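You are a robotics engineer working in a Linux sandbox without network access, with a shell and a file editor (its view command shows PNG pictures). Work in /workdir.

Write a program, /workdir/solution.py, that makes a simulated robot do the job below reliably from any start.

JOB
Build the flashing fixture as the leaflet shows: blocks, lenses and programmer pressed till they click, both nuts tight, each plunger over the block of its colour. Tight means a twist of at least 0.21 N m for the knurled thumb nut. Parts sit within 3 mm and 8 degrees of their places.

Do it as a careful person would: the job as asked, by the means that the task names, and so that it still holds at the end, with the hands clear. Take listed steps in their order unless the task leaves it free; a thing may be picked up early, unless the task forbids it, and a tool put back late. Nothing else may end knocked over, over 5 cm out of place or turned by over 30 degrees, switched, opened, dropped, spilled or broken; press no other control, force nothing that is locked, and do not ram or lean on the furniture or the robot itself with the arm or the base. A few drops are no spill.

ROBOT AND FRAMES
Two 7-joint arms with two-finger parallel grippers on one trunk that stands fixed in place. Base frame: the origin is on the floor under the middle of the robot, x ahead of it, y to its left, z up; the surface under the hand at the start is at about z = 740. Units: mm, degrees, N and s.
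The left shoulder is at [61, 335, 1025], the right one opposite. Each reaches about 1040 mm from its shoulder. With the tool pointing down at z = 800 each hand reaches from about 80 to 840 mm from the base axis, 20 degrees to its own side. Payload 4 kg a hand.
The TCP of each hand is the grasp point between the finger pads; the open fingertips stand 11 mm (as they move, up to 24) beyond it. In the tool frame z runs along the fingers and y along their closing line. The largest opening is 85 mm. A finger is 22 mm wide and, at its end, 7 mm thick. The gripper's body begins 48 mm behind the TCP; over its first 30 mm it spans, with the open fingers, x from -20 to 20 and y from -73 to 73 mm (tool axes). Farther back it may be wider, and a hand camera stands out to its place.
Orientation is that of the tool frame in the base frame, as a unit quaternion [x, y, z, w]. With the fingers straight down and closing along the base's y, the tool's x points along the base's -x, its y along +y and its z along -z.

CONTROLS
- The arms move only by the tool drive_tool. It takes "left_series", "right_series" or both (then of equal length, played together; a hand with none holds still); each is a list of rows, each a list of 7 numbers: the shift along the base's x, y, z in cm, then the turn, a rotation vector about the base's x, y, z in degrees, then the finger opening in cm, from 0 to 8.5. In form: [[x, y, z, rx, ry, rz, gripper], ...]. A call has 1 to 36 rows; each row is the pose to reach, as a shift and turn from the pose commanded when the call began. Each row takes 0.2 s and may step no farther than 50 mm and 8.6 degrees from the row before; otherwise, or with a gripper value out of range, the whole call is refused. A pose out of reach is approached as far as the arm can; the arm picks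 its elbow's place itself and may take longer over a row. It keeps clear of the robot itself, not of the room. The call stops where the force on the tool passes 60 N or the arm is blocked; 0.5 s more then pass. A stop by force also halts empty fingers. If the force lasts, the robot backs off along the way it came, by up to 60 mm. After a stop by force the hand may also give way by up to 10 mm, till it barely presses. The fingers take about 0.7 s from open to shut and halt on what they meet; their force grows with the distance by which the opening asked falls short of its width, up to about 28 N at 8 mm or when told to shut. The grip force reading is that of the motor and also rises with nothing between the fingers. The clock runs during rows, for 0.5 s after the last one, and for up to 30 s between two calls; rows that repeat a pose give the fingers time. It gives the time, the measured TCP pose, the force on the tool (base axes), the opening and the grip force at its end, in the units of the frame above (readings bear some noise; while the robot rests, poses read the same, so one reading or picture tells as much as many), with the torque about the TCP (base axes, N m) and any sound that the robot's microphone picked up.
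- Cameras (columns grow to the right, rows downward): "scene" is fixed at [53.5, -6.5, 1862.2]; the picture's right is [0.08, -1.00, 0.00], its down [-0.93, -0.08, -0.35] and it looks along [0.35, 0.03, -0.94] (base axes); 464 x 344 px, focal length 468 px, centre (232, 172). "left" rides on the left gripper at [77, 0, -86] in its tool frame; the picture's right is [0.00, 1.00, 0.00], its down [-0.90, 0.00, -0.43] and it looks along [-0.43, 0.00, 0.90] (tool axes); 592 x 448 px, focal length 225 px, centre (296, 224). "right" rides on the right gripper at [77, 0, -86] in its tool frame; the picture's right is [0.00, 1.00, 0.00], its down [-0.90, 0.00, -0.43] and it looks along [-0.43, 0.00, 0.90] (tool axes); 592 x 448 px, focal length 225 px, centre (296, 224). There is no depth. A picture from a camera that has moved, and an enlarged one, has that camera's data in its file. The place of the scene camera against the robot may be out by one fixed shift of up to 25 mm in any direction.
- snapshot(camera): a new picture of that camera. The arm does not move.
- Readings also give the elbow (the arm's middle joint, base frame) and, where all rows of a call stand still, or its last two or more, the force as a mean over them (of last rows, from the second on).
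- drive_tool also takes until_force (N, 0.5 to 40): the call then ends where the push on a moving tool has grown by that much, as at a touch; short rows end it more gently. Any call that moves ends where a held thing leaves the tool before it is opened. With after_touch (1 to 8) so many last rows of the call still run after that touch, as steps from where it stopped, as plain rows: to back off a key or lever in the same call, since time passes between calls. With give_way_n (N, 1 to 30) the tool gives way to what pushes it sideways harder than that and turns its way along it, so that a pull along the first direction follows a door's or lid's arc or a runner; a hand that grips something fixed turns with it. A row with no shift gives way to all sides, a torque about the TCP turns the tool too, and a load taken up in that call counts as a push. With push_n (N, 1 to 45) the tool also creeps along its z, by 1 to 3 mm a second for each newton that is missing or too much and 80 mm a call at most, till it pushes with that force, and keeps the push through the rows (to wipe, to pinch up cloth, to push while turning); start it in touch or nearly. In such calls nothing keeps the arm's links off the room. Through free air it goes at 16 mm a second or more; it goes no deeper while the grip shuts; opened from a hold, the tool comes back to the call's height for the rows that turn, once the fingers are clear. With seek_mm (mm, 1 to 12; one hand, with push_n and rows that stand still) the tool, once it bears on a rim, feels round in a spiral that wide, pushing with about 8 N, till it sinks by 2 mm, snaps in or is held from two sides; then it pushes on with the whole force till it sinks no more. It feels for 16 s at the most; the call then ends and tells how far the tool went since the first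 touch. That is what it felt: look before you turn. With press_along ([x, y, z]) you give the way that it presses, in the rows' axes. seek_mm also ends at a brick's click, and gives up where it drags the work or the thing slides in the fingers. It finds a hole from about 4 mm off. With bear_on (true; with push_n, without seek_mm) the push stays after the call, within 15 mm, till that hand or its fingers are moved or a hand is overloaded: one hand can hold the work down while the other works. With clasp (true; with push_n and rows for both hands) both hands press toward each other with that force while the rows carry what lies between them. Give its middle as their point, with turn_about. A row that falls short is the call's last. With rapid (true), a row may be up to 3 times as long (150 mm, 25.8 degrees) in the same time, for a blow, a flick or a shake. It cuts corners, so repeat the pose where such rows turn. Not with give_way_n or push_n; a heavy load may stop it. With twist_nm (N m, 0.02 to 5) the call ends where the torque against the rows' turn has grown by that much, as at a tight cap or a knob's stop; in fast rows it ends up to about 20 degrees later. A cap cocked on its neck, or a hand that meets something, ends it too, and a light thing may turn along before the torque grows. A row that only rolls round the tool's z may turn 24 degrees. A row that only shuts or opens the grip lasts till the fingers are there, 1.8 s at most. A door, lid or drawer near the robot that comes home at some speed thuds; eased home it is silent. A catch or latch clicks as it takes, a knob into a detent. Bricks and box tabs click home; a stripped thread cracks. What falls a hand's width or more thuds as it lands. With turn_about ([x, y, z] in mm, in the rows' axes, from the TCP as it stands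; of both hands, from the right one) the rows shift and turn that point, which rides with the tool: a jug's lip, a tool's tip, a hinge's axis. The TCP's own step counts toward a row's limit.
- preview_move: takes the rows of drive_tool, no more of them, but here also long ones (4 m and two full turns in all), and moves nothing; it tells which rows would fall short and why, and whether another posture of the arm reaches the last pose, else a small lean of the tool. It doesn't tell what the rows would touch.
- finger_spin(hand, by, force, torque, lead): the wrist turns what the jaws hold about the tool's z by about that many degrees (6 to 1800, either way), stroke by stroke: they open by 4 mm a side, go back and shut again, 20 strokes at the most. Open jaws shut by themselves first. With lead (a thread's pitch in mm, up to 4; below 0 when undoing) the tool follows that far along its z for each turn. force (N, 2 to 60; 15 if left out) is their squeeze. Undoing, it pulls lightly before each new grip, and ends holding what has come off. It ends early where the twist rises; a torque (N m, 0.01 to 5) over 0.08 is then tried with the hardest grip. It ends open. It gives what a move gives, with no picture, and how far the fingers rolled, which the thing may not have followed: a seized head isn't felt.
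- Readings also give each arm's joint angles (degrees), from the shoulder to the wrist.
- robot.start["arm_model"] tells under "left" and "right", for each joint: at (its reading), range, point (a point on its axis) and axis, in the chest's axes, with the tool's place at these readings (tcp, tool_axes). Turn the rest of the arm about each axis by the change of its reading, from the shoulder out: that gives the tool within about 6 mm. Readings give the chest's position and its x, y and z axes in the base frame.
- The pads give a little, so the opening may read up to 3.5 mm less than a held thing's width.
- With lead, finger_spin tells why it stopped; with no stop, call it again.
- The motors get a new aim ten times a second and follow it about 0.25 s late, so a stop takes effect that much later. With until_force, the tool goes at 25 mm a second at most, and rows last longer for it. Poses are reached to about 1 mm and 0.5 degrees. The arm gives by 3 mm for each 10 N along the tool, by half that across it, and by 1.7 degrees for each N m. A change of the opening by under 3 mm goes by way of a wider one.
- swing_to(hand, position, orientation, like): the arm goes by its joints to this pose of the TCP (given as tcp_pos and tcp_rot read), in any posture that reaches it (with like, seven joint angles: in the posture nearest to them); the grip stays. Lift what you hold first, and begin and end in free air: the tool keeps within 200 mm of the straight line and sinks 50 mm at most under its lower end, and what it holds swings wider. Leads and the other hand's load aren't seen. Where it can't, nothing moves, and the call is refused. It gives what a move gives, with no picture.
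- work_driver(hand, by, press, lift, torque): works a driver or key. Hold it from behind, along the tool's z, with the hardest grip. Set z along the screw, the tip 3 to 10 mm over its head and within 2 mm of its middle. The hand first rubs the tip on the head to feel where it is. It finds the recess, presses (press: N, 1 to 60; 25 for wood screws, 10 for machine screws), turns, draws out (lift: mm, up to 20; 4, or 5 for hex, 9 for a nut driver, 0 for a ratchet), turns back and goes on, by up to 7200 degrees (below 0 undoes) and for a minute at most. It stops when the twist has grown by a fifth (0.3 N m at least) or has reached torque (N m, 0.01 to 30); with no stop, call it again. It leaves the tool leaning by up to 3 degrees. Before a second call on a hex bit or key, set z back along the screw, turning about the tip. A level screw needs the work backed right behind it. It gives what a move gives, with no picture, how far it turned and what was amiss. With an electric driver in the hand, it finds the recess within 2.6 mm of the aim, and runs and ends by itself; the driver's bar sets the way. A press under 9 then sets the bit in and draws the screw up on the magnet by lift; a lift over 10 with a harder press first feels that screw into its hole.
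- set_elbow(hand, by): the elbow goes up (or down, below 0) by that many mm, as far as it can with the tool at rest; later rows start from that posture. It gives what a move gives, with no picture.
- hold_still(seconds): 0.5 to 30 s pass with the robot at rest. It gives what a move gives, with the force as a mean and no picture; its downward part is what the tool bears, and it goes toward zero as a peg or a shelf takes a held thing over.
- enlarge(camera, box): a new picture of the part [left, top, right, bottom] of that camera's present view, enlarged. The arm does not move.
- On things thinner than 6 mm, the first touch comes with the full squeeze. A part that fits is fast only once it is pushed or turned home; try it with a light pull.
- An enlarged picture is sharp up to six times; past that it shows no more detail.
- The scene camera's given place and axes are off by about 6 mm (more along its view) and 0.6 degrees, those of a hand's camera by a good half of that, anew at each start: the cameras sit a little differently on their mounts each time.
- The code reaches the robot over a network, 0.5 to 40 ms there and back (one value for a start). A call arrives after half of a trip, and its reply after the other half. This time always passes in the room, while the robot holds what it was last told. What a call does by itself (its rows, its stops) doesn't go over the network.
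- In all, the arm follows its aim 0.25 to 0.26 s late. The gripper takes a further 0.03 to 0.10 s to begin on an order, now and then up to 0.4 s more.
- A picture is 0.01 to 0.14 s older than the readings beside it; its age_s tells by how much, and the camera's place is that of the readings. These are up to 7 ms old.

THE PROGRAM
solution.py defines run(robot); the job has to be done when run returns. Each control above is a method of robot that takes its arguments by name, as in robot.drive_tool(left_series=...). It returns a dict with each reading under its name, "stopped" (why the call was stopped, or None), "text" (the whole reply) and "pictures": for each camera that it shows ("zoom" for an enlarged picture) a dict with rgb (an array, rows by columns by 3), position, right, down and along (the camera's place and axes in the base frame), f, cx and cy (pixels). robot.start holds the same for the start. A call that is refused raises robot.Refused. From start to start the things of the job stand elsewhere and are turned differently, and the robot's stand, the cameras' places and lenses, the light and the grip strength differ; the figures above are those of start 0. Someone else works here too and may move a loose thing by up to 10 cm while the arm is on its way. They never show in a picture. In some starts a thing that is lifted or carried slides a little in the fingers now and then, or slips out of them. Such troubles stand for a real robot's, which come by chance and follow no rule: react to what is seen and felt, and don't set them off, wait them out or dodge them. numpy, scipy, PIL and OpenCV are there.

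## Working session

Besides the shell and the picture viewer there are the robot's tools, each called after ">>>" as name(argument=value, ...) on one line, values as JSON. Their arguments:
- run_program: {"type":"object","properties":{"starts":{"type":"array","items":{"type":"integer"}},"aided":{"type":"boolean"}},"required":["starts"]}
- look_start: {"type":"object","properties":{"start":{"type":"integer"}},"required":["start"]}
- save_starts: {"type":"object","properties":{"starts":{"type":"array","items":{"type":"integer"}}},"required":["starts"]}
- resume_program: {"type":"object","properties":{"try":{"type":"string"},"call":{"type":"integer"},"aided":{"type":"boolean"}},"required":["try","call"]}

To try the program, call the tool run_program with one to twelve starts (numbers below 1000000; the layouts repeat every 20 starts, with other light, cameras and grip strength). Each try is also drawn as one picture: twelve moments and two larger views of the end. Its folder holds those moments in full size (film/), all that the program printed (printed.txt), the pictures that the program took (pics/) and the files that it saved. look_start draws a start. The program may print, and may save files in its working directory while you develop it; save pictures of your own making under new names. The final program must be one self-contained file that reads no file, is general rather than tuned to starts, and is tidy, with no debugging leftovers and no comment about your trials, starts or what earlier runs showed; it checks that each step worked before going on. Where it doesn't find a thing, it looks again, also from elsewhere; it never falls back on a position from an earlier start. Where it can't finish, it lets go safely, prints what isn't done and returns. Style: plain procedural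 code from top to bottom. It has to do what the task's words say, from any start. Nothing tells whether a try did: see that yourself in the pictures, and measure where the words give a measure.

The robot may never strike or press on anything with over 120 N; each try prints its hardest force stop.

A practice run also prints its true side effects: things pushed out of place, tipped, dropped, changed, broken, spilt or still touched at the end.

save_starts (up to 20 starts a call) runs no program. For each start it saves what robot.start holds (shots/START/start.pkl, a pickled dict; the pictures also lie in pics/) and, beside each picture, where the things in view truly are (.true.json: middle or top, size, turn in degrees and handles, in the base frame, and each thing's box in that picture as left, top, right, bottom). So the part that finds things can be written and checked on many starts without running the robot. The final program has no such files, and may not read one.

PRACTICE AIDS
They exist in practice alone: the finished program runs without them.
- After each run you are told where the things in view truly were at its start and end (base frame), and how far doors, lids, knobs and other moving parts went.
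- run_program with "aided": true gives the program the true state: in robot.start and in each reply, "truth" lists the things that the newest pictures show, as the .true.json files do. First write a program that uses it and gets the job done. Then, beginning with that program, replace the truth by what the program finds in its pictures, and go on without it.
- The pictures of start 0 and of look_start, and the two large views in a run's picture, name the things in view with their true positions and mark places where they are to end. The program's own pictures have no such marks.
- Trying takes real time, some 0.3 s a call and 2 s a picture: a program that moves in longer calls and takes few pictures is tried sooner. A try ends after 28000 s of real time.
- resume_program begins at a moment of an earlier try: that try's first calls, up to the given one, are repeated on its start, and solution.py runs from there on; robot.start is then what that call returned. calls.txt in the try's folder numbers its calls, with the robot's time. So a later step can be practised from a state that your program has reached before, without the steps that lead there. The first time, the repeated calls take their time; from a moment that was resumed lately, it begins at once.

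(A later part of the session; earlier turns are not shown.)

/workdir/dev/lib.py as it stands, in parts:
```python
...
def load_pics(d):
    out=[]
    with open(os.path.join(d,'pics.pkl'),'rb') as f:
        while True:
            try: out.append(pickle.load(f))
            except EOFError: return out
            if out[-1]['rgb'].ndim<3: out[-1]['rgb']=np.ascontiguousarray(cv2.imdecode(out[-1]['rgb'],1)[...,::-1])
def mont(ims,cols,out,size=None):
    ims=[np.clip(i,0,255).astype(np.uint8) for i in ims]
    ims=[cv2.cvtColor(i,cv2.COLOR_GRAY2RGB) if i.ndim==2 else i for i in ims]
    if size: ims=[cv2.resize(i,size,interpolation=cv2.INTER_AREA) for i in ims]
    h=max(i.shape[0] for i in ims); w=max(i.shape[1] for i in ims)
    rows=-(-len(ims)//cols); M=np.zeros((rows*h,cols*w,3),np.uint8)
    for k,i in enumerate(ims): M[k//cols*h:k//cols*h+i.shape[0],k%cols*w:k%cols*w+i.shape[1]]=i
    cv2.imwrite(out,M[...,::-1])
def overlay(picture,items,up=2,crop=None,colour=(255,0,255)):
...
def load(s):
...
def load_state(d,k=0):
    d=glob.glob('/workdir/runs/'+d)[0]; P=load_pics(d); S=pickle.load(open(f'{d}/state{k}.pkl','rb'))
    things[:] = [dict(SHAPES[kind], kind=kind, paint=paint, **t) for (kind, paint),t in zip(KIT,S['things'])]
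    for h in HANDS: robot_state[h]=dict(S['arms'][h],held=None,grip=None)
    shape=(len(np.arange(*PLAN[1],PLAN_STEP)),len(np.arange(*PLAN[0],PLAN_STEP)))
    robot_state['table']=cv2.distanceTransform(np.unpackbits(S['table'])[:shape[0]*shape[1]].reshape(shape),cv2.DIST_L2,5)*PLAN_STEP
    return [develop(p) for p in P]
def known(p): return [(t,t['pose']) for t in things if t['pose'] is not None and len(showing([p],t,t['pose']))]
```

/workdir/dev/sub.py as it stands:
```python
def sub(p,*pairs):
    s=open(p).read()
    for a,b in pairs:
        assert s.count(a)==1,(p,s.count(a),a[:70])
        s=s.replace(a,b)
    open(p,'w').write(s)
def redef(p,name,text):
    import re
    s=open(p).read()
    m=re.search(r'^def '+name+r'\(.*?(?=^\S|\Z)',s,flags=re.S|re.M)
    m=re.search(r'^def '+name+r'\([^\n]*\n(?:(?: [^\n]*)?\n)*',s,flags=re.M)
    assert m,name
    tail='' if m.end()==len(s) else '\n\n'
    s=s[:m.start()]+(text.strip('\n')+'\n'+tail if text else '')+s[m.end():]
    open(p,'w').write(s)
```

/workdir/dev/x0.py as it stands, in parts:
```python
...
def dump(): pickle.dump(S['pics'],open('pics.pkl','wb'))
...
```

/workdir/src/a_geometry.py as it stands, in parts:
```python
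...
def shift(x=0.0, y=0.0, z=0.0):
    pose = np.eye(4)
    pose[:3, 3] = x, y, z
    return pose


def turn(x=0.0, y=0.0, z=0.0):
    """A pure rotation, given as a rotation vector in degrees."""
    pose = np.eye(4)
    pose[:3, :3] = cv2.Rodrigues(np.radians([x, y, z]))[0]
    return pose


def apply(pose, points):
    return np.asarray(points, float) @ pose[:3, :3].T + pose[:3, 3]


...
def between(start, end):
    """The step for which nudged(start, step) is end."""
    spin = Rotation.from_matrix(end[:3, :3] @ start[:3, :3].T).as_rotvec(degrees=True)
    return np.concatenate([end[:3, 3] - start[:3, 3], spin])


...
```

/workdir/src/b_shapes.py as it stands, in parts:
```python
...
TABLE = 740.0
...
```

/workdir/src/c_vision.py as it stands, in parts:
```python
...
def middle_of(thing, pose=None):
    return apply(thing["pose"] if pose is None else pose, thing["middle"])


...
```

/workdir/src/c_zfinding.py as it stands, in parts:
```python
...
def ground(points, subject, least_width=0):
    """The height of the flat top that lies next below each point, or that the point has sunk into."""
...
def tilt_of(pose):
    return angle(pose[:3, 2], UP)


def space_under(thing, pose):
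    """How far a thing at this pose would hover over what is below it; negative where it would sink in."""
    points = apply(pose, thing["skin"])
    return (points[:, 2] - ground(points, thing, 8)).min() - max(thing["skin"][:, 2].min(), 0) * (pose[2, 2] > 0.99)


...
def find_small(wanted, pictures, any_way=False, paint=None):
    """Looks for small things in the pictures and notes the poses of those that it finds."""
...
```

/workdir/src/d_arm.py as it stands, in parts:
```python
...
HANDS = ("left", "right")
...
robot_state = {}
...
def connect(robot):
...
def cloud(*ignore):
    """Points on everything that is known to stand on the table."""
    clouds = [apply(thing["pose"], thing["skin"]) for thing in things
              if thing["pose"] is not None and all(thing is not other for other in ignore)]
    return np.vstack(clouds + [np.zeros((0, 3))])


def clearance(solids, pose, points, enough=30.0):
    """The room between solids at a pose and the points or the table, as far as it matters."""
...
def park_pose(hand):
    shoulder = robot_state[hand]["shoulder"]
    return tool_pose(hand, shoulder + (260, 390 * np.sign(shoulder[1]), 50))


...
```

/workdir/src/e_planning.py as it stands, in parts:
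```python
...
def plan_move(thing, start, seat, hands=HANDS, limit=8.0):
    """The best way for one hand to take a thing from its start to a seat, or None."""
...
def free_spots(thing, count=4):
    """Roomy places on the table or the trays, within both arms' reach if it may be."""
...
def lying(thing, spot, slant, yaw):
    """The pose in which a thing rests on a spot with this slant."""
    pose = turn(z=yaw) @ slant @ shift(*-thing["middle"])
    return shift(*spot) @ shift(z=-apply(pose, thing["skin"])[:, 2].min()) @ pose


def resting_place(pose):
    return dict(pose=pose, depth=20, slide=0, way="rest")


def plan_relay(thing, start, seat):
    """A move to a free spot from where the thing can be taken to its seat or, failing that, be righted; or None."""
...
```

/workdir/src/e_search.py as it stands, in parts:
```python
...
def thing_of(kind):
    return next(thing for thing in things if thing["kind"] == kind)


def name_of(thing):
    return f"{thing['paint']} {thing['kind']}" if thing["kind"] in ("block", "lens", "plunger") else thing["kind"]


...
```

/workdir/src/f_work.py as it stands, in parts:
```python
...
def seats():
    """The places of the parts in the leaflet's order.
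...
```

```bash
cd /workdir && cat dev/hooks.py dev/lib.py dev/show.sh dev/p5.py dev/e7.py dev/v2.py; ls runs | tail -15
```

```text
import pickle as _pickle, time as _time
np.set_printoptions(precision=2, suppress=True, linewidth=200)
_LOG = open('log.txt', 'w'); _T0 = _time.time(); _N = [0, 0]
LIMIT = 6000
def probe(*a): pass
def log(*a): print(*a, file=_LOG, flush=True)
_call = call
def call(control, **kw):
    if _time.time() - _T0 > LIMIT: raise RuntimeError('LIMIT')
    try: r = _call(control, **kw)
    except Exception as e:
        log('  !', control, repr(e)[:300]); raise
    _N[0] += 1
    h = kw.get('hand') or kw.get('camera') or ('left' if 'left_series' in kw else 'right')
    if control in ('enlarge', 'snapshot', 'hold_still'): return r
    extra = [f'{k}: {v}' for k, v in r.items() if not k.startswith(('left_', 'right_', 'left j', 'right j', 'chest')) and k not in ('clock', 'stopped', 'text', 'pictures', 'truth', 'arm_model')]
    opts = {k: (len(v) if k.endswith('series') else v) for k, v in kw.items() if k != 'hand'}
    if h + '_tcp_pos' in r:
        log(f"  #{_N[0]} {r['clock']} [{_time.time()-_T0:.0f}] {control[:5]} {opts} {r[h+'_tcp_pos']} F{r[h+'_force']} T{r[h+'_torque'][2]} g{r[h+'_finger_gap']}/{r[h+'_grip_force']} j{[round(a) for a in r[h+'_joint angles']]}", *[e[:260] for e in extra])
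    else: log(f'  #{_N[0]}', control, opts, r['text'][:300].replace('\n', ' | '))
    return r
_take = take_picture
def take_picture(hand, *a, **k):
    p = _take(hand, *a, **k); _N[1] += 1; p['id'] = _N[1]
    q = {k: p[k] for k in ('hand', 'tool', 'f', 'centre', 'rgb', 'gap', 'id')}
    q['rgb'] = cv2.imencode('.jpg', p['rgb'][..., ::-1], [cv2.IMWRITE_JPEG_QUALITY, 97, cv2.IMWRITE_JPEG_SAMPLING_FACTOR, cv2.IMWRITE_JPEG_SAMPLING_FACTOR_444])[1]
    q['mount'] = robot_state[hand]['mount']; q['call'] = _N[0]
    q['poses'] = [t['pose'] for t in things]; q['grey'] = robot_state[hand].get('grey')
    q['held'] = next((i for i, t in enumerate(things) if t is robot_state[hand]['held']), None); q['grip'] = robot_state[hand]['grip']
    with open('pics.pkl', 'ab') as f: _pickle.dump(q, f)
    log(f'  pic {_N[1]} (call {_N[0]})')
    return p
_TRUTH = [[]]
_call2 = call
def call(control, **kw):
    r = _call2(control, **kw)
    if r.get('truth'): _TRUTH[0] = r['truth']
    return r
_CENTRE = dict(plunger=-12, block=12.5, ring=8, nut=7.5, bush=8, sleeve=20, programmer=15, plate=4, bar=5, base=58, lens=8)
def truth_error(t, pose):
    c = [x for x in _TRUTH[0] if t['kind'] in x['name'] and (t['paint'] not in SOCKETS or t['paint'] in x['name'])]
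    if not c: return None
    p = apply(pose, (0, 0, _CENTRE[t['kind']]))
    x = min(c, key=lambda x: np.linalg.norm(p - x['centre']))
    return 'T%s yaw %.1f/%s tilt %.1f/%s' % ((p - x['centre']).round(1), heading(pose[:3, 0]), x.get('yaw'), angle(pose[:3, 2], UP), x.get('tilt'))
def dump_state(n):
    log('DONE', 20 - n, 'call', _N[0], 'clock', robot_state['reading'].get('clock'), 'MB', __import__('resource').getrusage(0).ru_maxrss // 1024)
    keep = ('pose', 'fitted', 'sure', 'places', 'score')
    S = dict(call=_N[0], left=n, things=[{k: t[k] for k in keep if k in t} for t in things],
             arms={h: {k: v for k, v in robot_state[h].items() if k not in ('held', 'grip')} for h in HANDS},
             table=np.packbits(robot_state['table'] > 0))
    _pickle.dump(S, open(f'state{20 - n}.pkl', 'wb'))
import glob, pickle, sys, time, json, os
exec(''.join(open(f).read() for f in sorted(glob.glob('/workdir/src/*.py'))))
np.set_printoptions(precision=2, suppress=True, linewidth=200)
def load_pics(d):
    out=[]
    with open(os.path.join(d,'pics.pkl'),'rb') as f:
        while True:
            try: out.append(pickle.load(f))
            except EOFError: return out
            if out[-1]['rgb'].ndim<3: out[-1]['rgb']=np.ascontiguousarray(cv2.imdecode(out[-1]['rgb'],1)[...,::-1])
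def mont(ims,cols,out,size=None):
    ims=[np.clip(i,0,255).astype(np.uint8) for i in ims]
    ims=[cv2.cvtColor(i,cv2.COLOR_GRAY2RGB) if i.ndim==2 else i for i in ims]
    if size: ims=[cv2.resize(i,size,interpolation=cv2.INTER_AREA) for i in ims]
    h=max(i.shape[0] for i in ims); w=max(i.shape[1] for i in ims)
    rows=-(-len(ims)//cols); M=np.zeros((rows*h,cols*w,3),np.uint8)
    for k,i in enumerate(ims): M[k//cols*h:k//cols*h+i.shape[0],k%cols*w:k%cols*w+i.shape[1]]=i
    cv2.imwrite(out,M[...,::-1])
def overlay(picture,items,up=2,crop=None,colour=(255,0,255)):
    im=cv2.resize(picture['rgb'],None,fx=up,fy=up,interpolation=cv2.INTER_CUBIC)
    allp=[]
    for shape,pose in items:
        _,px,_,_=drawn(shape,pose,picture); allp.append(px)
        for u,v in (px+.5)*up-.5: 
            if 0<=round(v)<im.shape[0] and 0<=round(u)<im.shape[1]: im[round(v),round(u)]=colour
            if up>1 and 0<=round(v)<im.shape[0]-1 and 0<=round(u)<im.shape[1]-1: im[round(v):round(v)+2,round(u):round(u)+2]=colour
    if crop:
        px=np.vstack(allp)
        if len(px):
            c=((px.min(0)+px.max(0))/2*up).astype(int); 
            im=cv2.getRectSubPix(im,(crop,crop),(float(c[0]),float(c[1])))
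    return im
def load(s):
    d=(glob.glob(f'/workdir/runs/01[01]_start{s}'))[0]
    P=load_pics(d); T=pickle.load(open(d+'/truth.pkl','rb'))
    cal=pickle.load(open('/workdir/dev/cal.pkl','rb'))[s]
    for h in HANDS: robot_state[h]=dict(mount=MOUNT@cal[h][1],held=None)
    P=[develop(p) for p in P]
    things[:] = [dict(SHAPES[kind], kind=kind, paint=paint, pose=None, fitted=False) for kind, paint in KIT]
    for h in HANDS: robot_state[h]['grey']=table_grey([p for p in P if p['hand']==h and p['f']<450])
    return P,T,cal
def mosaic(pics,z=744,res=1.5,xr=(170,1050),yr=(-720,760)):
    X,Y=np.meshgrid(np.arange(xr[1],xr[0],-res),np.arange(yr[1],yr[0],-res),indexing='ij')
    pts=np.stack([X,Y,0*X+z],-1); best=np.full(X.shape,1e9); out=np.zeros(X.shape+(3,),np.float32)
    for p in pics:
        px=project(p,pts); ok=(px>2).all(-1)&(px[...,0]<589)&(px[...,1]<430)
        d=np.hypot(X-p['eye'][0,3],Y-p['eye'][1,3]); d[~ok]=1e9
        m=d<best; best[m]=d[m]; out[m]=sample(p['rgb'].astype(np.float32),px)[m]
    return out
def load_run(d):
    P=load_pics(d)
    things[:] = [dict(SHAPES[kind], kind=kind, paint=paint, pose=None, fitted=False) for kind, paint in KIT]
    for p in P:
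        robot_state[p['hand']]=dict(mount=p['mount'],grey=p['grey'],held=None); develop(p)
    return P
def subjects(d):
    P=load_run(d); out={}
    for l in open(d+'/log.txt'):
        if l.startswith('SUBJECT'): _,i,k=l.split(); out.setdefault(int(k),[]).append(P[int(i)-1])
    return out
def restore(p):
    for t,q in zip(things,p['poses']): t['pose']=q
def log(*a): pass
def truth_error(*a): return None
def load_state(d,k=0):
    d=glob.glob('/workdir/runs/'+d)[0]; P=load_pics(d); S=pickle.load(open(f'{d}/state{k}.pkl','rb'))
    things[:] = [dict(SHAPES[kind], kind=kind, paint=paint, **t) for (kind, paint),t in zip(KIT,S['things'])]
    for h in HANDS: robot_state[h]=dict(S['arms'][h],held=None,grip=None)
    shape=(len(np.arange(*PLAN[1],PLAN_STEP)),len(np.arange(*PLAN[0],PLAN_STEP)))
    robot_state['table']=cv2.distanceTransform(np.unpackbits(S['table'])[:shape[0]*shape[1]].reshape(shape),cv2.DIST_L2,5)*PLAN_STEP
    return [develop(p) for p in P]
def known(p): return [(t,t['pose']) for t in things if t['pose'] is not None and len(showing([p],t,t['pose']))]
#!/bin/bash
# usage: show.sh rundir pattern width [from-DONE [to-DONE]]
awk -v a="${4:--1}" -v b="${5:-99}" 'BEGIN{k=-1} k>=a && k<b {print} /^DONE/{k=$2}' $1/log.txt | grep -E "^(${2:-[A-Z]})" | sed -E "s/np.float64//g; s/([0-9]\.[0-9]{2})[0-9]+/\1/g; s/ +/ /g; s/\[ /[/g; s/ yaw [-0-9.]+\/[-0-9.a-zA-Z]+//; s/ tilt 0.[0-9]\/(None|0)//" | cut -c1-${3:-170}
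exec(open('/workdir/dev/lib.py').read())
P=load_state('018_start105',3); ps=[P[20],P[21]]; t=thing_of('programmer'); keep=[x['pose'] for x in things]; restore(ps[0]); t['pose']=None
find_small([t],ps,True,'orange'); g=t['pose']
for x,q in zip(things,keep): x['pose']=q
t['pose']=g; s=seats()[3]; s['pose']=s['host']['pose']@s['place']
for f in (plan_move,plan_relay):
    t0=time.time(); p=f(t,g,s); print(p and (p['cost'],p['hand'],p['width'],between(turn(),p['grip']),p['end'][:3,3]),time.time()-t0)
# offline inspect: e7.py run:kind:paint:id,id ...
exec(open('/workdir/dev/lib.py').read())
ims=[]
for a in sys.argv[1:]:
    d,kind,paint,ids=a.split(':'); P=load_state(d); ps=[P[int(i)-1] for i in ids.split(',')]
    restore(ps[0]); c=[t for t in things if t['kind']==kind and t['paint']==paint]
    t=min(c,key=lambda t: -1 if t['pose'] is None else np.linalg.norm(project(ps[0],middle_of(t))-(296,224)))
    t['pose']=None; t0=time.time(); find_small([t],ps,True,t['paint'])
    print(a, t['pose'] is not None and (round(t['score'],2), round(tilt_of(t['pose'])), t['pose'][:3,2], middle_of(t), round(space_under(t,t['pose']),1)), round(time.time()-t0))
    ims+=[overlay(p,[(t,t['pose'])] if t['pose'] is not None else [],2,400 if t['pose'] is not None else None) for p in ps]
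mont(ims,4,'a.png',(330,330))
# v2.py run:ids  -> overlay using the poses of the NEXT picture's state
exec(open('/workdir/dev/lib.py').read())
ims=[]
for a in sys.argv[1:]:
    d,ids=a.split(':'); P=load_run(glob.glob(f'runs/{d}')[0])
    for i in ids.split(','):
        k=int(i.rstrip('n'))-1; p=P[k]; restore(P[min(k+2,len(P)-1)] if i.endswith('n') else p)
        if i.endswith('n'): restore(P[k+1])
        items=[(things[p['held']],p['tool']@p['grip'])] if p['held'] is not None else [(t,t['pose']) for t in things if t['pose'] is not None and 'holds' in t and len(showing([p],t,t['pose']))]
        ims.append(overlay(p,items,1))
mont(ims,3,'a.png')
019_start115
019_start116
019_start121
019_start125
019_start129
020_start119
020_start132
020_start134
020_start135
020_start136
020_start137
020_start138
020_start141
020_start145
020_start149
```

```bash
cd /workdir && for s in 119 132 149; do echo == $s; dev/show.sh runs/020_start$s "[A-Z]" 170 | tail -45; done
```

```text
== 119
CAL [array([3.48, -0.94, -5. , 0.52, 0.28, -0.03]), array([-0.01, 2.15, 2.19, 0.24, 0.06, -0.12])] T[0.3 -0.1 0.1]
LARGE [(0.63), (0.68), (0.84), (0.65), (0.9), (0.76)]
SMALL [('red plunger', (0.67)), ('yellow plunger', (0.71)), ('blue plunger', (0.7)), ('ring', (0.89))]
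DONE 0 call 68 clock 118.2 MB 299
JOB red block click right 3.8 -1.5 [3.53 0. 34.51 -0. -168. -0. ]
PICK red block [-0.12 0.45 0. 0. -0. 0.26] 0.99 T[0.4 -0.3 0.5]
GRIP red block [0.03 -0.08 -0.03 0.01 -0.01 -0.01] 0.77
HAND red block [-0. 0.01 -0.16] 0.79 T[-0.6 -0.2 0.1]
HOST [-0.47 0.29 -0.01] (0.71, (0.57)) T[-0.1 0.2 0.1]
ENTER [-0.12 0.18 0.16 -0.03 0.03 0.01]
PRESS 12 6.66 
HOME False [-0.92 1.18 6.66 0.13 0.06 0.34] [-0.7 0.8 1.7]
LOSE red block [[439. 93. 783.]
SEARCH red block False
SEARCH red block False
NOPLAN red block
SEARCH red block False
NOPLAN red block
SEARCH red block False
NOPLAN red block
SEARCH red block False
NOPLAN red block
== 132
CAL [array([-3.81, 1.76, 6.95, 0.38, -0.07, 0.03]), array([1.72, -0.7 , -3.58, 0.21, -0.58, -0.11])] T[-0.1 0.1 -0.1]
LARGE [(0.71), (0.81), (0.89), (0.42), (0.99), (0.92)]
SMALL [('red plunger', (0.72)), ('yellow plunger', (0.66)), ('blue plunger', (0.76)), ('bush', (0.49))]
DONE 0 call 68 clock 120.1 MB 288
JOB red block click left 2.5 -1.5 [0. 0. 33.38 -0. -180. -0. ]
PICK red block [0.18 0.3 -0. 0. -0. -0.3 ] 0.99 T[0.1 0.2 0.2]
GRIP red block [-0.02 0.16 0.01 0.01 -0.01 -0.01] 0.79
HAND red block [0. 0. 0.08] 0.79 T[-0.3 0.1 -0.2]
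HOST [-0.16 -0.06 0.01] (0.82, (0.54)) T[-0.3 -0. -0.2]
ENTER [0.48 -0.6 -1.33 0.04 0.16 0.1 ]
PRESS 12 -0.02 snap
HOME True [0.08 0.2 -0.03 0.04 0.16 0.1 ] [-0.1 -0.7 1. ]
END red block [0.06 0.08 0.44] [0.96 0.96 0.96] T[-0.2 0.3 -0.2]
DONE 1 call 87 clock 176.1 MB 288
JOB yellow block click left 2.6 -1.5 [0. 0. 33.38 -0. -180. -0. ]
PICK yellow block [-0.1 0.47 0.01 0. -0. 0.03] 0.99 None
GRIP yellow block [0.11 0.21 0.02 -0.01 0. 0.01] 0.84
LOSE yellow block [[436. 116. 796.]
SEARCH yellow block False
SEARCH yellow block False
NOPLAN yellow block
SEARCH yellow block False
NOPLAN yellow block
SEARCH yellow block False
NOPLAN yellow block
INSPECT yellow block 3 False
SEARCH yellow block False
NOPLAN yellow block
== 149
GRIP red block [-0.34 0.1 -0. 0.01 -0.01 0. ] 0.74
HAND red block [0. -0.01 0.02] 0.81 T[-0.4 0.6 0.4]
HOST [0.14 0.28 -0.03] (0.83, (0.41)) T[-0.1 0.2 -0.1]
ENTER [0.43 -0.25 0.42 -0.02 -0.08 0.17]
PRESS 12 0.12 snap
HOME True [-0.07 0.35 0.12 -0.02 -0.08 0.17] [0.5 -0.4 0.7]
END red block [-0.1 -0.04 0.41] [0.99 0.99 1. ] T[-0.3 0.2 -0.2]
DONE 1 call 88 clock 179.8 MB 307
JOB yellow block click left 2.5 -1.5 [0. 0. 33.38 -0. -180. -0. ]
PICK yellow block [-0.03 0.46 -0. 0. -0. -0.15] 0.99 None
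GRIP yellow block [-0.63 0.12 0.02 0. 0. -0. ] 0.84
HAND yellow block [-0. -0. 0.08] 0.74 None
HOST [-0.26 -0.22 0.03] (0.82, (0.65)) T[-0.4 0. -0.1]
ENTER [-0.63 -0.72 0.28 0.13 0. 0.09]
PRESS 12 0.27 snap
HOME True [-0.13 -0.22 0.28 0.01 -0.11 0.09] [0.5 0.6 0.9]
END yellow block [-0.03 -0.28 0.59] [0.98 0.99 0.99] None
DONE 2 call 107 clock 205.5 MB 307
JOB blue block click left 2.6 -1.5 [0. 0. 33.38 -0. -180. -0. ]
PICK blue block [-0.07 0.57 0.01 -0. -0. 0.08] 0.99 None
LOSE blue block [[617. 63. 753.]] None
INSPECT blue block 3 ((0.97), (0.00), None)
SEARCH blue block True
JOB blue block click left 3.1 -1.5 [0. 0. 33.38 -0. -180. -0. ]
PICK blue block [0.13 0.06 -0. 0. 0. -0.05] 0.98 None
GRIP blue block [0.13 0.22 0.01 0. 0. -0. ] 0.68
HAND blue block [0. -0.04 0.05] 0.78 None
HOST [0.3 0.16 0.01] (0.77, (0.42)) T[-0.1 0.2 -0.1]
ENTER [0.34 0.46 -0.9 0.04 -0.08 -0.35]
PRESS 12 -0.00 snap
HOME True [-0.06 0.26 -0. 0.04 0.24 -0.35] [-2.3 1.4 1.2]
END blue block [-0.22 0.02 0.48] [0.98 0.98 0.98] None
DONE 3 call 145 clock 259.2 MB 307
INSPECT programmer 3 ((0.78), (87.59), None)
SEARCH programmer True
NOPLAN programmer
INSPECT programmer 3 ((0.80), (87.93), None)
SEARCH programmer True
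NOPLAN programmer
INSPECT programmer 3 ((0.87), (86.42), None)
SEARCH programmer True
NOPLAN programmer
INSPECT programmer 3 ((0.78), (87.31), None)
SEARCH programmer True
NOPLAN programmer
```

```bash
cd /workdir && for s in 134 135 136 137 138 141 145; do echo == $s; dev/show.sh runs/020_start$s "(SHORT|PARK|TRAVEL|SEEK|LOSE|NOPLAN|SLIP|RAISED|BASE|SEARCH|DONE 20)" 130; done
```

```text
== 134
SLIP 0 0.32 42.3
SLIP 0 0.24 43.0
SEARCH red plunger True
SEARCH yellow plunger True
SEARCH yellow plunger True
SEARCH blue plunger True
SEARCH blue plunger True
DONE 20 call 667 clock 1168.7 MB 299
== 135
SEARCH red plunger True
SEARCH yellow plunger True
SEARCH blue plunger True
DONE 20 call 612 clock 1040.0 MB 285
== 136
LOSE bar [[518. 488. 827.]] T[-0.6 2.3 70.7]
SEARCH bar True
SEARCH red plunger True
SEARCH yellow plunger True
SEARCH yellow plunger True
SEARCH blue plunger True
SEARCH blue plunger True
DONE 20 call 689 clock 1178.9 MB 310
== 137
LOSE yellow block [[396. -273. 757.]] None
SEARCH yellow block True
SEARCH red plunger True
SEARCH yellow plunger True
SEARCH blue plunger True
SEARCH blue plunger True
DONE 20 call 665 clock 1199.4 MB 282
== 138
SEARCH red plunger True
SEARCH red plunger True
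SEARCH yellow plunger True
SEARCH blue plunger True
DONE 20 call 650 clock 1188.0 MB 286
== 141
SLIP 0 0.32 20.0
SLIP 0 0.24 19.7
SLIP 13 0.32 19.7
SEARCH red plunger True
SEARCH yellow plunger True
SEARCH blue plunger True
SEARCH blue plunger True
DONE 20 call 659 clock 1172.3 MB 279
== 145
SEARCH programmer True
SEARCH red plunger True
SEARCH yellow plunger True
SEARCH blue plunger True
SEARCH blue plunger True
DONE 20 call 651 clock 1145.2 MB 287
```

```bash
cd /workdir && for s in 119 132; do echo == $s; grep -n -B14 -A16 "^LOSE" runs/020_start$s/log.txt | cut -c1-330 | head -40; done
```

```text
== 119
60-  pic 22 (call 76)
61-GRIP red block [ 0.03 -0.08 -0.03  0.01 -0.01 -0.01] 0.774901270866394
62-  #77 165.8 [284] drive {'right_series': 4} [318.5, -442.8, 840.5] F[-1.0, 0.3, -0.1] T0.02 g23.9/39.8 j[-11, 24, 8, 124, 4, 43, 26]
63-  #78 171.2 [292] drive {'right_series': 23} [440.6, 94.7, 863.5] F[0.8, -0.4, -0.4] T0.0 g23.9/40.2 j[45, 53, -17, 61, 21, 79, 28]
64-  pic 23 (call 80)
65-HAND red block [-0.    0.01 -0.16] 0.7970086932182312 T[-0.6 -0.2  0.1] yaw -90.0/90.0 tilt 0.3/0
66-  pic 24 (call 81)
67-HOST [-0.47  0.29 -0.01] (0.7197775840759277, np.float64(0.576961271102284)) T[-0.1  0.2  0.1] yaw -90.0/-90.0 tilt 0.1/0
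68-  #82 173.1 [298] drive {'right_series': 1} [439.9, 95.6, 863.6] F[-0.6, 0.6, 0.3] T-0.01 g23.9/39.5 j[45, 53, -17, 60, 21, 79, 28]
69-  #83 175.9 [302] drive {'right_series': 11, 'until_force': 6} [439.8, 96.2, 809.9] F[-0.9, -0.3, -0.7] T0.0 g23.9/39.5 j[45, 56, -16, 63, 21, 73, 26]
70-ENTER [-0.12  0.18  0.16 -0.03  0.03  0.01]
71-  #84 179.1 [306] drive {'right_series': 17, 'until_force': 12} [439.0, 97.2, 805.4] F[-0.7, 0.8, 1.7] T0.09 g18.8/39.5 j[45, 57, -16, 64, 22, 72, 26] stopped in row 13 (right hand): the force on the tool changed by as much as was asked; the commanded pose now lies on the row's line, as far along as the tool got
72-PRESS 12 6.662596367886408 
73-HOME False [-0.92  1.18  6.66  0.13  0.06  0.34] [-0.7  0.8  1.7]
74:LOSE red block [[ 439.   93.  783.]
75- [ 377. -175.  768.]
76- [ 314. -443.  753.]] T[-2.   0.4 17.9] yaw 0.0/88.0 tilt 0.0/5
77-  #85 180.2 [308] drive {'right_series': 2} [439.6, 96.4, 804.4] F[0.2, 0.1, 0.4] T-0.02 g31.2/0.0 j[45, 57, -16, 64, 21, 72, 26]
78-  #86 181.7 [310] drive {'right_series': 5} [440.6, 96.7, 889.7] F[-0.4, 0.0, -0.1] T-0.04 g31.2/0.1 j[45, 52, -17, 58, 20, 82, 28]
79-  #87 183.9 [313] drive {'right_series': 8} [418.5, 19.9, 1004.2] F[-0.7, 0.2, -0.3] T0.0 g31.2/0.0 j[33, 29, -19, 77, 10, 75, 23]
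80-  pic 25 (call 89)
81-  #90 188.6 [320] drive {'right_series': 12} [431.0, -229.2, 1003.7] F[-0.2, 0.2, -0.6] T-0.01 g31.2/0.0 j[-8, 15, -29, 99, 8, 68, 112]
82-  pic 26 (call 92)
83-  #93 192.8 [329] drive {'right_series': 11} [341.4, -534.4, 997.6] F[0.2, 0.5, -1.1] T-0.04 g31.2/0.0 j[-40, 14, -6, 100, 3, 74, 118]
84-  pic 27 (call 95)
85-  #96 199.3 [338] drive {'right_series': 23} [319.8, -719.8, 1075.1] F[0.4, 0.4, 0.0] T0.03 g31.2/0.2 j[-42, 22, 23, 75, -8, 85, 8]
86-  #97 202.0 [341] drive {'left_series': 11} [329.1, 534.6, 1098.4] F[-0.3, 0.5, 0.6] T0.01 g85.3/0.1 j[-39, 15, -3, 81, 2, 100, 31]
87-  pic 28 (call 99)
88-  #100 206.4 [348] drive {'left_series': 13} [332.1, 146.2, 1098.4] F[-0.6, 0.8, 0.2] T0.02 g85.3/0.0 j[10, 16, -32, 82, 5, 99, -37]
89-  pic 29 (call 102)
90-  #103 209.7 [352] drive {'left_series': 8} [503.9, 192.7, 1093.8] F[0.0, 0.7, -0.6] T-0.02 g85.3/0.0 j[1, 23, -26, 71, 10, 88, -23]
== 132
74-  #85 175.1 [315] drive {'left_series': 4} [432.1, 53.2, 862.9] F[0.0, -0.3, -0.1] T-0.02 g30.6/0.1 j[24, 34, -18, 98, 13, 50, 47]
75-  pic 25 (call 87)
76-END red block [0.06 0.08 0.44] [0.96 0.96 0.96] T[-0.2  0.3 -0.2] yaw 85.6/176.0 tilt 0.0/0
77-DONE 1 call 87 clock 176.1 MB 288
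78-JOB yellow block click left 2.6 -1.5 [   0.      0.     33.38   -0.   -180.     -0.  ]
79-  #88 180.2 [321] drive {'left_series': 15} [228.5, -75.2, 838.8] F[-0.4, 0.2, -0.3] T-0.01 g40.3/0.0 j[46, 37, -31, 104, 25, 46, 56]
80-  pic 26 (call 90)
81-PICK yellow block [-0.1   0.47  0.01  0.   -0.    0.03] 0.998658612089679 None
82-  #91 184.7 [327] drive {'left_series': 14, 'until_force': 6} [229.9, -73.4, 774.1] F[1.4, 0.3, 4.2] T0.01 g40.3/0.6 j[50, 43, -26, 108, 31, 36, 52]
83-  #92 186.0 [330] drive {'left_series': 2} [231.0, -75.5, 775.7] F[1.5, -2.2, 7.2] T0.02 g24.2/35.5 j[50, 43, -26, 107, 30, 37, 52]
84-  pic 27 (call 94)
85-GRIP yellow block [ 0.11  0.21  0.02 -0.01  0.    0.01] 0.8474062085151672
86-  #95 188.4 [335] drive {'left_series': 4} [229.2, -72.3, 838.6] F[-0.1, 0.2, 0.1] T0.02 g24.2/36.1 j[46, 37, -31, 104, 26, 46, 56]
87-  #96 193.5 [343] drive {'left_series': 22} [434.8, 116.5, 818.7] F[-0.1, 0.3, 0.3] T-0.01 g14.2/36.2 j[34, 34, 7, 108, -6, 38, -19]
88:LOSE yellow block [[436. 116. 796.]
89- [332.  21. 774.]
90- [229. -74. 753.]] None
91-  #97 194.6 [345] drive {'left_series': 2} [434.8, 116.5, 818.7] F[-0.6, 0.2, -0.5] T-0.01 g30.8/0.0 j[34, 34, 7, 108, -6, 38, -19]
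92-  #98 195.9 [347] drive {'left_series': 4} [434.8, 116.1, 890.0] F[0.9, -0.1, -0.7] T0.0 g30.8/0.0 j[35, 26, 8, 104, -5, 50, -20]
93-  #99 199.1 [350] drive {'left_series': 13} [386.9, 57.8, 1003.6] F[-0.3, 0.8, 0.1] T0.01 g30.8/0.0 j[52, 18, 16, 93, -5, 69, -85]
94-  pic 28 (call 101)
95-  #102 202.6 [356] drive {'left_series': 7} [265.1, -16.5, 1003.9] F[0.9, 0.7, -1.0] T-0.03 g30.8/0.0 j[65, 15, 7, 97, -2, 68, -88]
96-  pic 29 (call 104)
97-  #105 205.9 [361] drive {'left_series': 7} [152.7, -90.8, 1002.2] F[-0.6, 0.1, -0.5] T-0.01 g30.8/0.1 j[79, 19, 1, 92, 0, 69, -90]
98-  pic 30 (call 107)
99-  #108 212.3 [369] drive {'left_series': 22} [327.8, 537.0, 1097.8] F[-0.1, 0.3, -0.5] T-0.05 g30.8/0.1 j[-37, 15, 0, 81, 1, 100, 32]
100-  pic 31 (call 110)
101-  #111 216.6 [375] drive {'left_series': 13} [330.8, 147.4, 1098.9] F[-0.2, -0.3, -0.4] T-0.02 g30.8/0.0 j[11, 16, -29, 82, 5, 99, -36]
102-  pic 32 (call 113)
103-  #114 219.8 [380] drive {'left_series': 8} [503.6, 192.1, 1094.7] F[0.2, 0.3, -0.1] T-0.01 g30.8/0.1 j[2, 23, -24, 71, 9, 88, -23]
104-  pic 33 (call 116)
```

```bash
cd /workdir && export OMP_NUM_THREADS=1 OPENBLAS_NUM_THREADS=1 && cat > dev/v3.py <<'E'
# v3.py run:ids -> plain pictures
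exec(open('/workdir/dev/lib.py').read())
ims=[]
for a in sys.argv[1:]:
    d,ids=a.split(':'); P=load_pics(glob.glob(f'runs/{d}')[0])
    ims+=[P[int(i)-1]['rgb'] for i in ids.split(',')]
mont(ims,2,'a.png')
E
python3 dev/v3.py 020_start119:25,24 020_start132:28,29; ls runs/020_start132 runs/020_start132/film
```

```text
runs/020_start132:
calls.txt
film
film.png
log.txt
pics
pics.pkl
printed.txt
solution.py
state0.pkl
state1.pkl

runs/020_start132/film:
00_0s.png
01_32s.png
02_51s.png
03_80s.png
04_105s.png
05_161s.png
06_195s.png
07_243s.png
08_288s.png
09_360s.png
10_422s.png
11_515s.png
```

View /workdir/a.png

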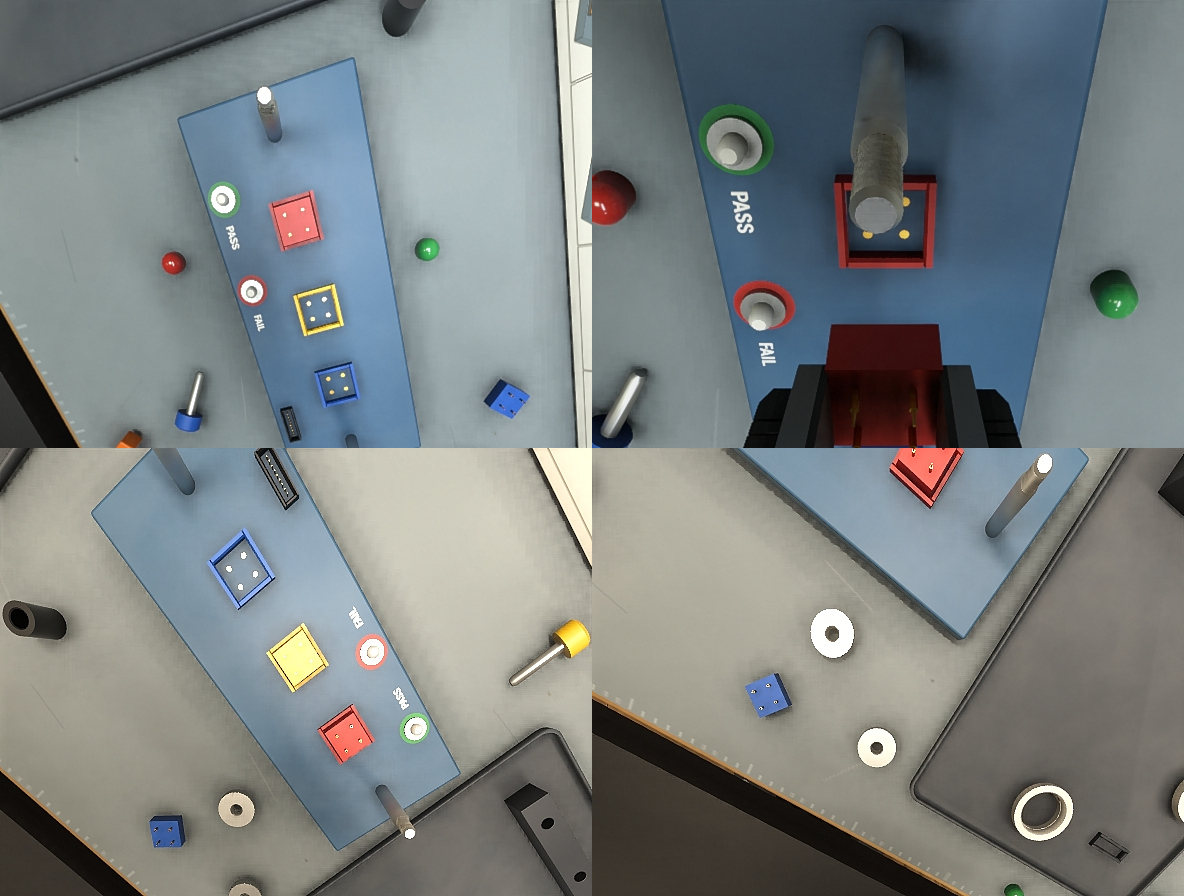

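```bash
cd /workdir && export OMP_NUM_THREADS=1 OPENBLAS_NUM_THREADS=1 && grep -n -E "pic |INSPECT|DONE 3" runs/020_start149/log.txt | tail -18 | cut -c1-80 | tr '\n' ';'; cat > dev/p6.py <<'E'
exec(open('/workdir/dev/lib.py').read())
P=load_state('020_start149',3); ps=P[-3:]; t=thing_of('programmer'); t['pose']=None
find_small([t],ps,True,'orange'); g=t['pose']; print(g, t['score'], space_under(t,g), middle_of(t))
pickle.dump(g,open('/tmp/g149.pkl','wb'))
mont([overlay(p,known(p),1) for p in ps],3,'a.png')
s=seats()[3]; s['pose']=s['host']['pose']@s['place']; print(s['pose'])
for f in (plan_move,plan_relay):
    t0=time.time(); p=f(t,g,s); print(p and (p['cost'],p['hand'],p['width'],between(turn(),p['grip']),p['end'][:3,3]),time.time()-t0)
print(free_spots(t))
E
python3 dev/p6.py
```

```text
145:  pic 40 (call 145);147:DONE 3 call 145 clock 259.2 MB 307;149:  pic 41 (call 148);151:  pic 42 (call 151);153:  pic 43 (call 154);154:INSPECT programmer 3 (np.float64(0.7880515610911198), np.float64(87.59280444;158:  pic 44 (call 157);161:  pic 45 (call 161);163:  pic 46 (call 164);164:INSPECT programmer 3 (np.float64(0.8051741022153729), np.float64(87.93297422;168:  pic 47 (call 167);170:  pic 48 (call 170);172:  pic 49 (call 173);173:INSPECT programmer 3 (np.float64(0.8748855257403166), np.float64(86.42252768;177:  pic 50 (call 176);179:  pic 51 (call 179);181:  pic 52 (call 182);182:INSPECT programmer 3 (np.float64(0.7879525975455656), np.float64(87.31662203;[[   0.74    0.04   -0.67  296.07]
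 [  -0.67    0.02   -0.74 -251.85]
 [  -0.02    1.      0.05  746.65]
 [   0.      0.      0.      1.  ]] 0.7799777172832759 -0.03916935377731079 [ 286.44 -262.6   747.32]
[[  0.     1.     0.   443.91]
 [ -1.     0.     0.    94.13]
 [  0.    -0.     1.   764.76]
 [  0.     0.     0.     1.  ]]
None 0.6450695991516113
None 5.353269338607788
[array([471.9 , -80.  , 743.82]), array([351.9, 260. , 740. ]), array([ 591.9, -320. ,  740. ]), array([611.9,  80. , 740. ])]
```

View /workdir/a.png

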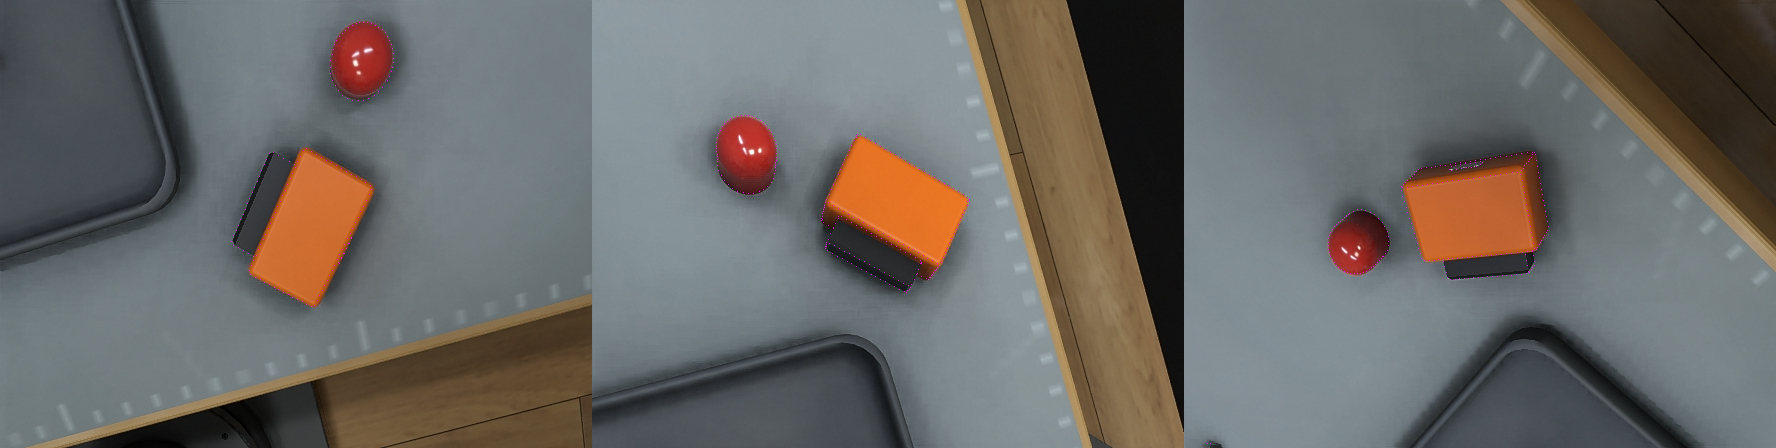

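```bash
cd /workdir && export OMP_NUM_THREADS=1 OPENBLAS_NUM_THREADS=1 && cat dev/p2.py; cat > dev/p7.py <<'E'
exec(open('/workdir/dev/lib.py').read())
P=load_state('020_start149',3); t=thing_of('programmer'); g=t['pose']=pickle.load(open('/tmp/g149.pkl','rb'))
s=seats()[3]; s['pose']=s['host']['pose']@s['place']
lens=[x for x in things if x['kind']=='lens' and x['paint']=='red'][0]; print(apply(inverse(g),middle_of(lens)))
def show(p): print(p and (round(p['cost'],1),p['hand'],p['width'],p['gap'],between(turn(),p['grip']),p['end'][:3,3], tilt_of(p['end'])))
for spot in free_spots(t)[:2]:
  for yaw in (0,90,180,270):
    show(plan_move(t,g,resting_place(lying(t,spot,turn(90,0),yaw)),limit=14))
print('without lens')
lens['pose']=None
for f in (plan_move,plan_relay): show(f(t,g,s))
E
python3 dev/p7.py
```

```text
# offline: plan + route through a whole build
exec(open('/workdir/dev/lib.py').read())
from multiprocessing import Pool
cv2.setNumThreads(1)
A=pickle.load(open('dev/all.pkl','rb'))
class R: pass
def log(*a): pass
def go(hand,goal,tag,msgs):
    other=HANDS[hand=='left']
    if apart(aim(other),park_pose(other))>30:
        if route(other,park_pose(other)) is None: msgs.append(f'PARK-{other}')
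        robot_state[other]['aim']=park_pose(other)
    r=route(hand,goal)
    if r is None: msgs.append(f"ROUTE-{tag}-{hand} {aim(hand)[:3,3].round()} r{roll_of(hand,aim(hand)):.0f} s{strain(hand,aim(hand)):.2f} > {goal[:3,3].round()} r{roll_of(hand,goal):.0f} s{strain(hand,goal):.2f}")
    robot_state[hand]['aim']=goal
    return len(r or [])
def one(s):
    d=(glob.glob(f'/workdir/runs/01[01]_start{s}'))[0]
    r=R(); r.start=pickle.load(open(d+'/start.pkl','rb')); connect(r)
    for t,p in zip(things,A[s]): t['pose']=p
    for h in HANDS: robot_state[h]['aim']=park_pose(h)
    msgs=[]; t0=time.time(); n=0; relays=0
    for seat in seats():
        seat['pose']=seat['host']['pose']@seat['place']
        t=[t for t in things if (t['kind'],t['paint'])==(seat['kind'],seat['paint']) and not t['fitted']][0]
        for _ in range(3):
            if t['pose'] is None: break
            p=plan_move(t,t['pose'],seat) or plan_relay(t,t['pose'],seat)
            if p is None: msgs.append(f"NONE-{name_of(t)}{t['pose'][:2,3].round()}"); break
            h=p['hand']; arm=robot_state[h]; r.start[h+'_finger_gap']=p['gap']
            n+=go(h,shift(z=HOVER)@p['start']@inverse(p['grip']),'to '+name_of(t),msgs)
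            arm.update(held=t,grip=p['grip']); t['pose']=None; r.start[h+'_finger_gap']=p['width']
            n+=go(h,shift(z=p['seat']['depth']+12)@p['end']@inverse(p['grip']),'with '+name_of(t),msgs)
            arm.update(held=None,aim=shift(z=HOVER+p['release'])@p['end']@inverse(p['grip'])); t['pose']=p['end']
            if p['seat'] is seat: break
            relays+=1
        t['pose']=seat['pose']; t['fitted']=True
    print(f'{s}: {n} rows {relays} relays {time.time()-t0:.0f}s',*msgs,sep=' | ',flush=True)
with Pool(2) as p: p.map(one,[int(a) for a in sys.argv[1:]] or range(20),1)
[42.26  1.19 12.28]
(np.float64(5.7), 'left', 36, 52, array([-31.  ,   0.  ,  19.84, -69.28,  69.28, -69.28]), array([471.9 , -65.55, 750.62]), np.float64(90.0))
(np.float64(5.7), 'left', 36, 52, array([-31.  ,   0.  ,  19.84, -69.28,  69.28, -69.28]), array([457.45, -80.  , 750.62]), np.float64(90.0))
(np.float64(5.9), 'left', 36, 52, array([ 31.  ,  -0.  ,  19.84,  69.28, -69.28, -69.28]), array([471.9 , -94.45, 750.62]), np.float64(90.0))
(np.float64(5.9), 'left', 36, 52, array([ 31.  ,  -0.  ,  19.84,  69.28, -69.28, -69.28]), array([486.35, -80.  , 750.62]), np.float64(90.0))
(np.float64(5.8), 'left', 36, 52, array([-27.49,  -0.  ,  25.18, -77.3 ,  77.3 , -63.72]), array([351.9 , 274.45, 746.8 ]), np.float64(90.0))
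(np.float64(5.6), 'left', 36, 52, array([-27.49,  -0.  ,  25.18, -77.3 ,  77.3 , -63.72]), array([337.45, 260.  , 746.8 ]), np.float64(90.0))
(np.float64(6.5), 'left', 36, 52, array([-27.49,  -0.  ,  25.18, -77.3 ,  77.3 , -63.72]), array([351.9 , 245.55, 746.8 ]), np.float64(90.0))
(np.float64(7.0), 'left', 36, 52, array([ 31.  ,  -0.  ,  19.84,  69.28, -69.28, -69.28]), array([366.35, 260.  , 746.8 ]), np.float64(90.0))
without lens
None
None
```

```bash
cd /workdir && export OMP_NUM_THREADS=1 OPENBLAS_NUM_THREADS=1 && cp -r src dev/src_old4 && cat > /tmp/ed.py <<'E'
exec(open('dev/sub.py').read())
redef('src/e_planning.py','plan_relay','''def plan_relay(thing, start, seat):
    """A move to a free spot from where the thing can be taken to its seat or, failing that, be righted; or None."""
    spots, usual = free_spots(thing), turn(*thing["rests"][0][:2])
    for rank, (*tilt, _) in enumerate(thing["rests"]):
        slant = turn(*tilt)
        for spot in spots if not rank or 60 < tilt_of(slant) < 100 else ():
            plans, righted = [], resting_place(lying(thing, spot, usual, 90))
            for yaw in (180, 120, -120, 60, -60, 0) if tilt_of(slant) else (90,):
                pose = lying(thing, spot, slant, yaw)
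                first = plan_move(thing, start, resting_place(pose), limit=14)
                for price, target in [(0, seat), (4, righted)][:1 + bool(rank)] if first else ():
                    onward = plan_move(thing, pose, target, limit=7)
                    if onward:
                        plans.append(dict(first, cost=price + onward["cost"] + first["cost"] / 2))
                        break
            if plans:
                return min(plans, key=lambda plan: plan["cost"])
    return None
''')
E
python3 /tmp/ed.py; cat > dev/p8.py <<'E'
# random fallen parts: does a chain of plans reach the seat?
exec(open('/workdir/dev/lib.py').read())
from multiprocessing import Pool
cv2.setNumThreads(1)
A=pickle.load(open('dev/all.pkl','rb'))
class R: pass
def one(n):
    rng=np.random.default_rng(n); s=int(rng.integers(20))
    d=(glob.glob(f'/workdir/runs/01[01]_start{s}'))[0]
    r=R(); r.start=pickle.load(open(d+'/start.pkl','rb')); connect(r)
    for t,p in zip(things,A[s]): t['pose']=p
    for h in HANDS: robot_state[h]['aim']=park_pose(h)
    S=seats(); k=int(rng.choice([0,1,3,3,4,6,9,12,15,17,18]))
    for seat in S[:k+1]:
        seat['pose']=seat['host']['pose']@seat['place']
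        t=[t for t in things if (t['kind'],t['paint'])==(seat['kind'],seat['paint']) and not t['fitted']][0]
        if seat is not S[k]: t['pose']=seat['pose']; t['fitted']=True
    if t['pose'] is None: return
    home=middle_of(t); pts=cloud(t); pts=pts[pts[:,2]>TABLE+5]
    for _ in range(200):
        c=home[:2] if rng.random()<0.6 else seat['pose'][:2,3]
        xy=c+rng.normal(0,45,2); z=ground(np.array([[*xy,TABLE+30]]),t,20)[0]
        *tilt,_=t['rests'][int(rng.integers(len(t['rests'])))]
        pose=lying(t,np.array([*xy,z]),turn(*tilt),rng.uniform(0,360))
        above=pts[pts[:,2]>z+1.5]
        if xy[0]>230 and abs(space_under(t,pose))<1 and clearance(t['solids'],shift(z=60)@pose,above+(0,0,60))>3: break
    t['pose']=pose; t0=time.time(); out=[]
    for _ in range(4):
        p=plan_move(t,t['pose'],seat) or plan_relay(t,t['pose'],seat)
        if p is None: out.append('NONE'); break
        if p['seat'] is seat: out.append('ok'); break
        t['pose']=p['end']; out.append(f"relay{tilt_of(p['end']):.0f}")
    print(n,s,name_of(t),tilt,xy.round(),round(z),*out,f'{time.time()-t0:.0f}s',flush=True)
if __name__=='__main__':
    with Pool(2) as p: p.map(one,[int(a) for a in sys.argv[1:]] or range(70),1)
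E
python3 dev/p6.py | tail -3; timeout 500 python3 dev/p8.py > /tmp/p8.txt; grep -c " ok" /tmp/p8.txt; grep -v " ok" /tmp/p8.txt;  grep "relay.*relay" /tmp/p8.txt
```

```text
None 0.6403005123138428
None 58.631473541259766
[array([471.9 , -80.  , 743.82]), array([351.9, 260. , 740. ]), array([ 591.9, -320. ,  740. ]), array([611.9,  80. , 740. ])]
57
7 18 ring [0, 180] [ 305. -147.] 740 NONE 15s
5 13 nut [0, 180] [477. 121.] 763 NONE 47s
12 12 programmer [90, 0] [522. 230.] 740 NONE 36s
18 17 red lens [0, 180] [472. 128.] 763 NONE 19s
19 11 red lens [0, 90] [492. 229.] 740 NONE 34s
30 2 programmer [0, 180] [ 379. -326.] 744 NONE 33s
33 17 red lens [0, 180] [348. -92.] 740 NONE 15s
28 13 red plunger [0, 79] [ 688. -147.] 740 NONE 81s
40 11 nut [0, 180] [699. -18.] 740 NONE 12s
48 2 red lens [0, 180] [ 363. -359.] 744 NONE 12s
62 8 ring [0, 180] [273. 122.] 740 NONE 13s
69 1 ring [0, 180] [ 776. -267.] 740 NONE 13s
67 15 red lens [0, 135] [ 317. -140.] 740 NONE 27s
11 2 yellow block [0, 90] [ 552. -495.] 740 relay90 relay0 ok 22s
25 10 yellow block [0, 180] [662. -41.] 740 relay90 relay0 ok 9s
29 18 red block [0, 90] [ 352. -220.] 744 relay90 relay0 ok 18s
36 7 yellow block [0, 180] [423.  58.] 740 relay90 relay0 ok 8s
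```

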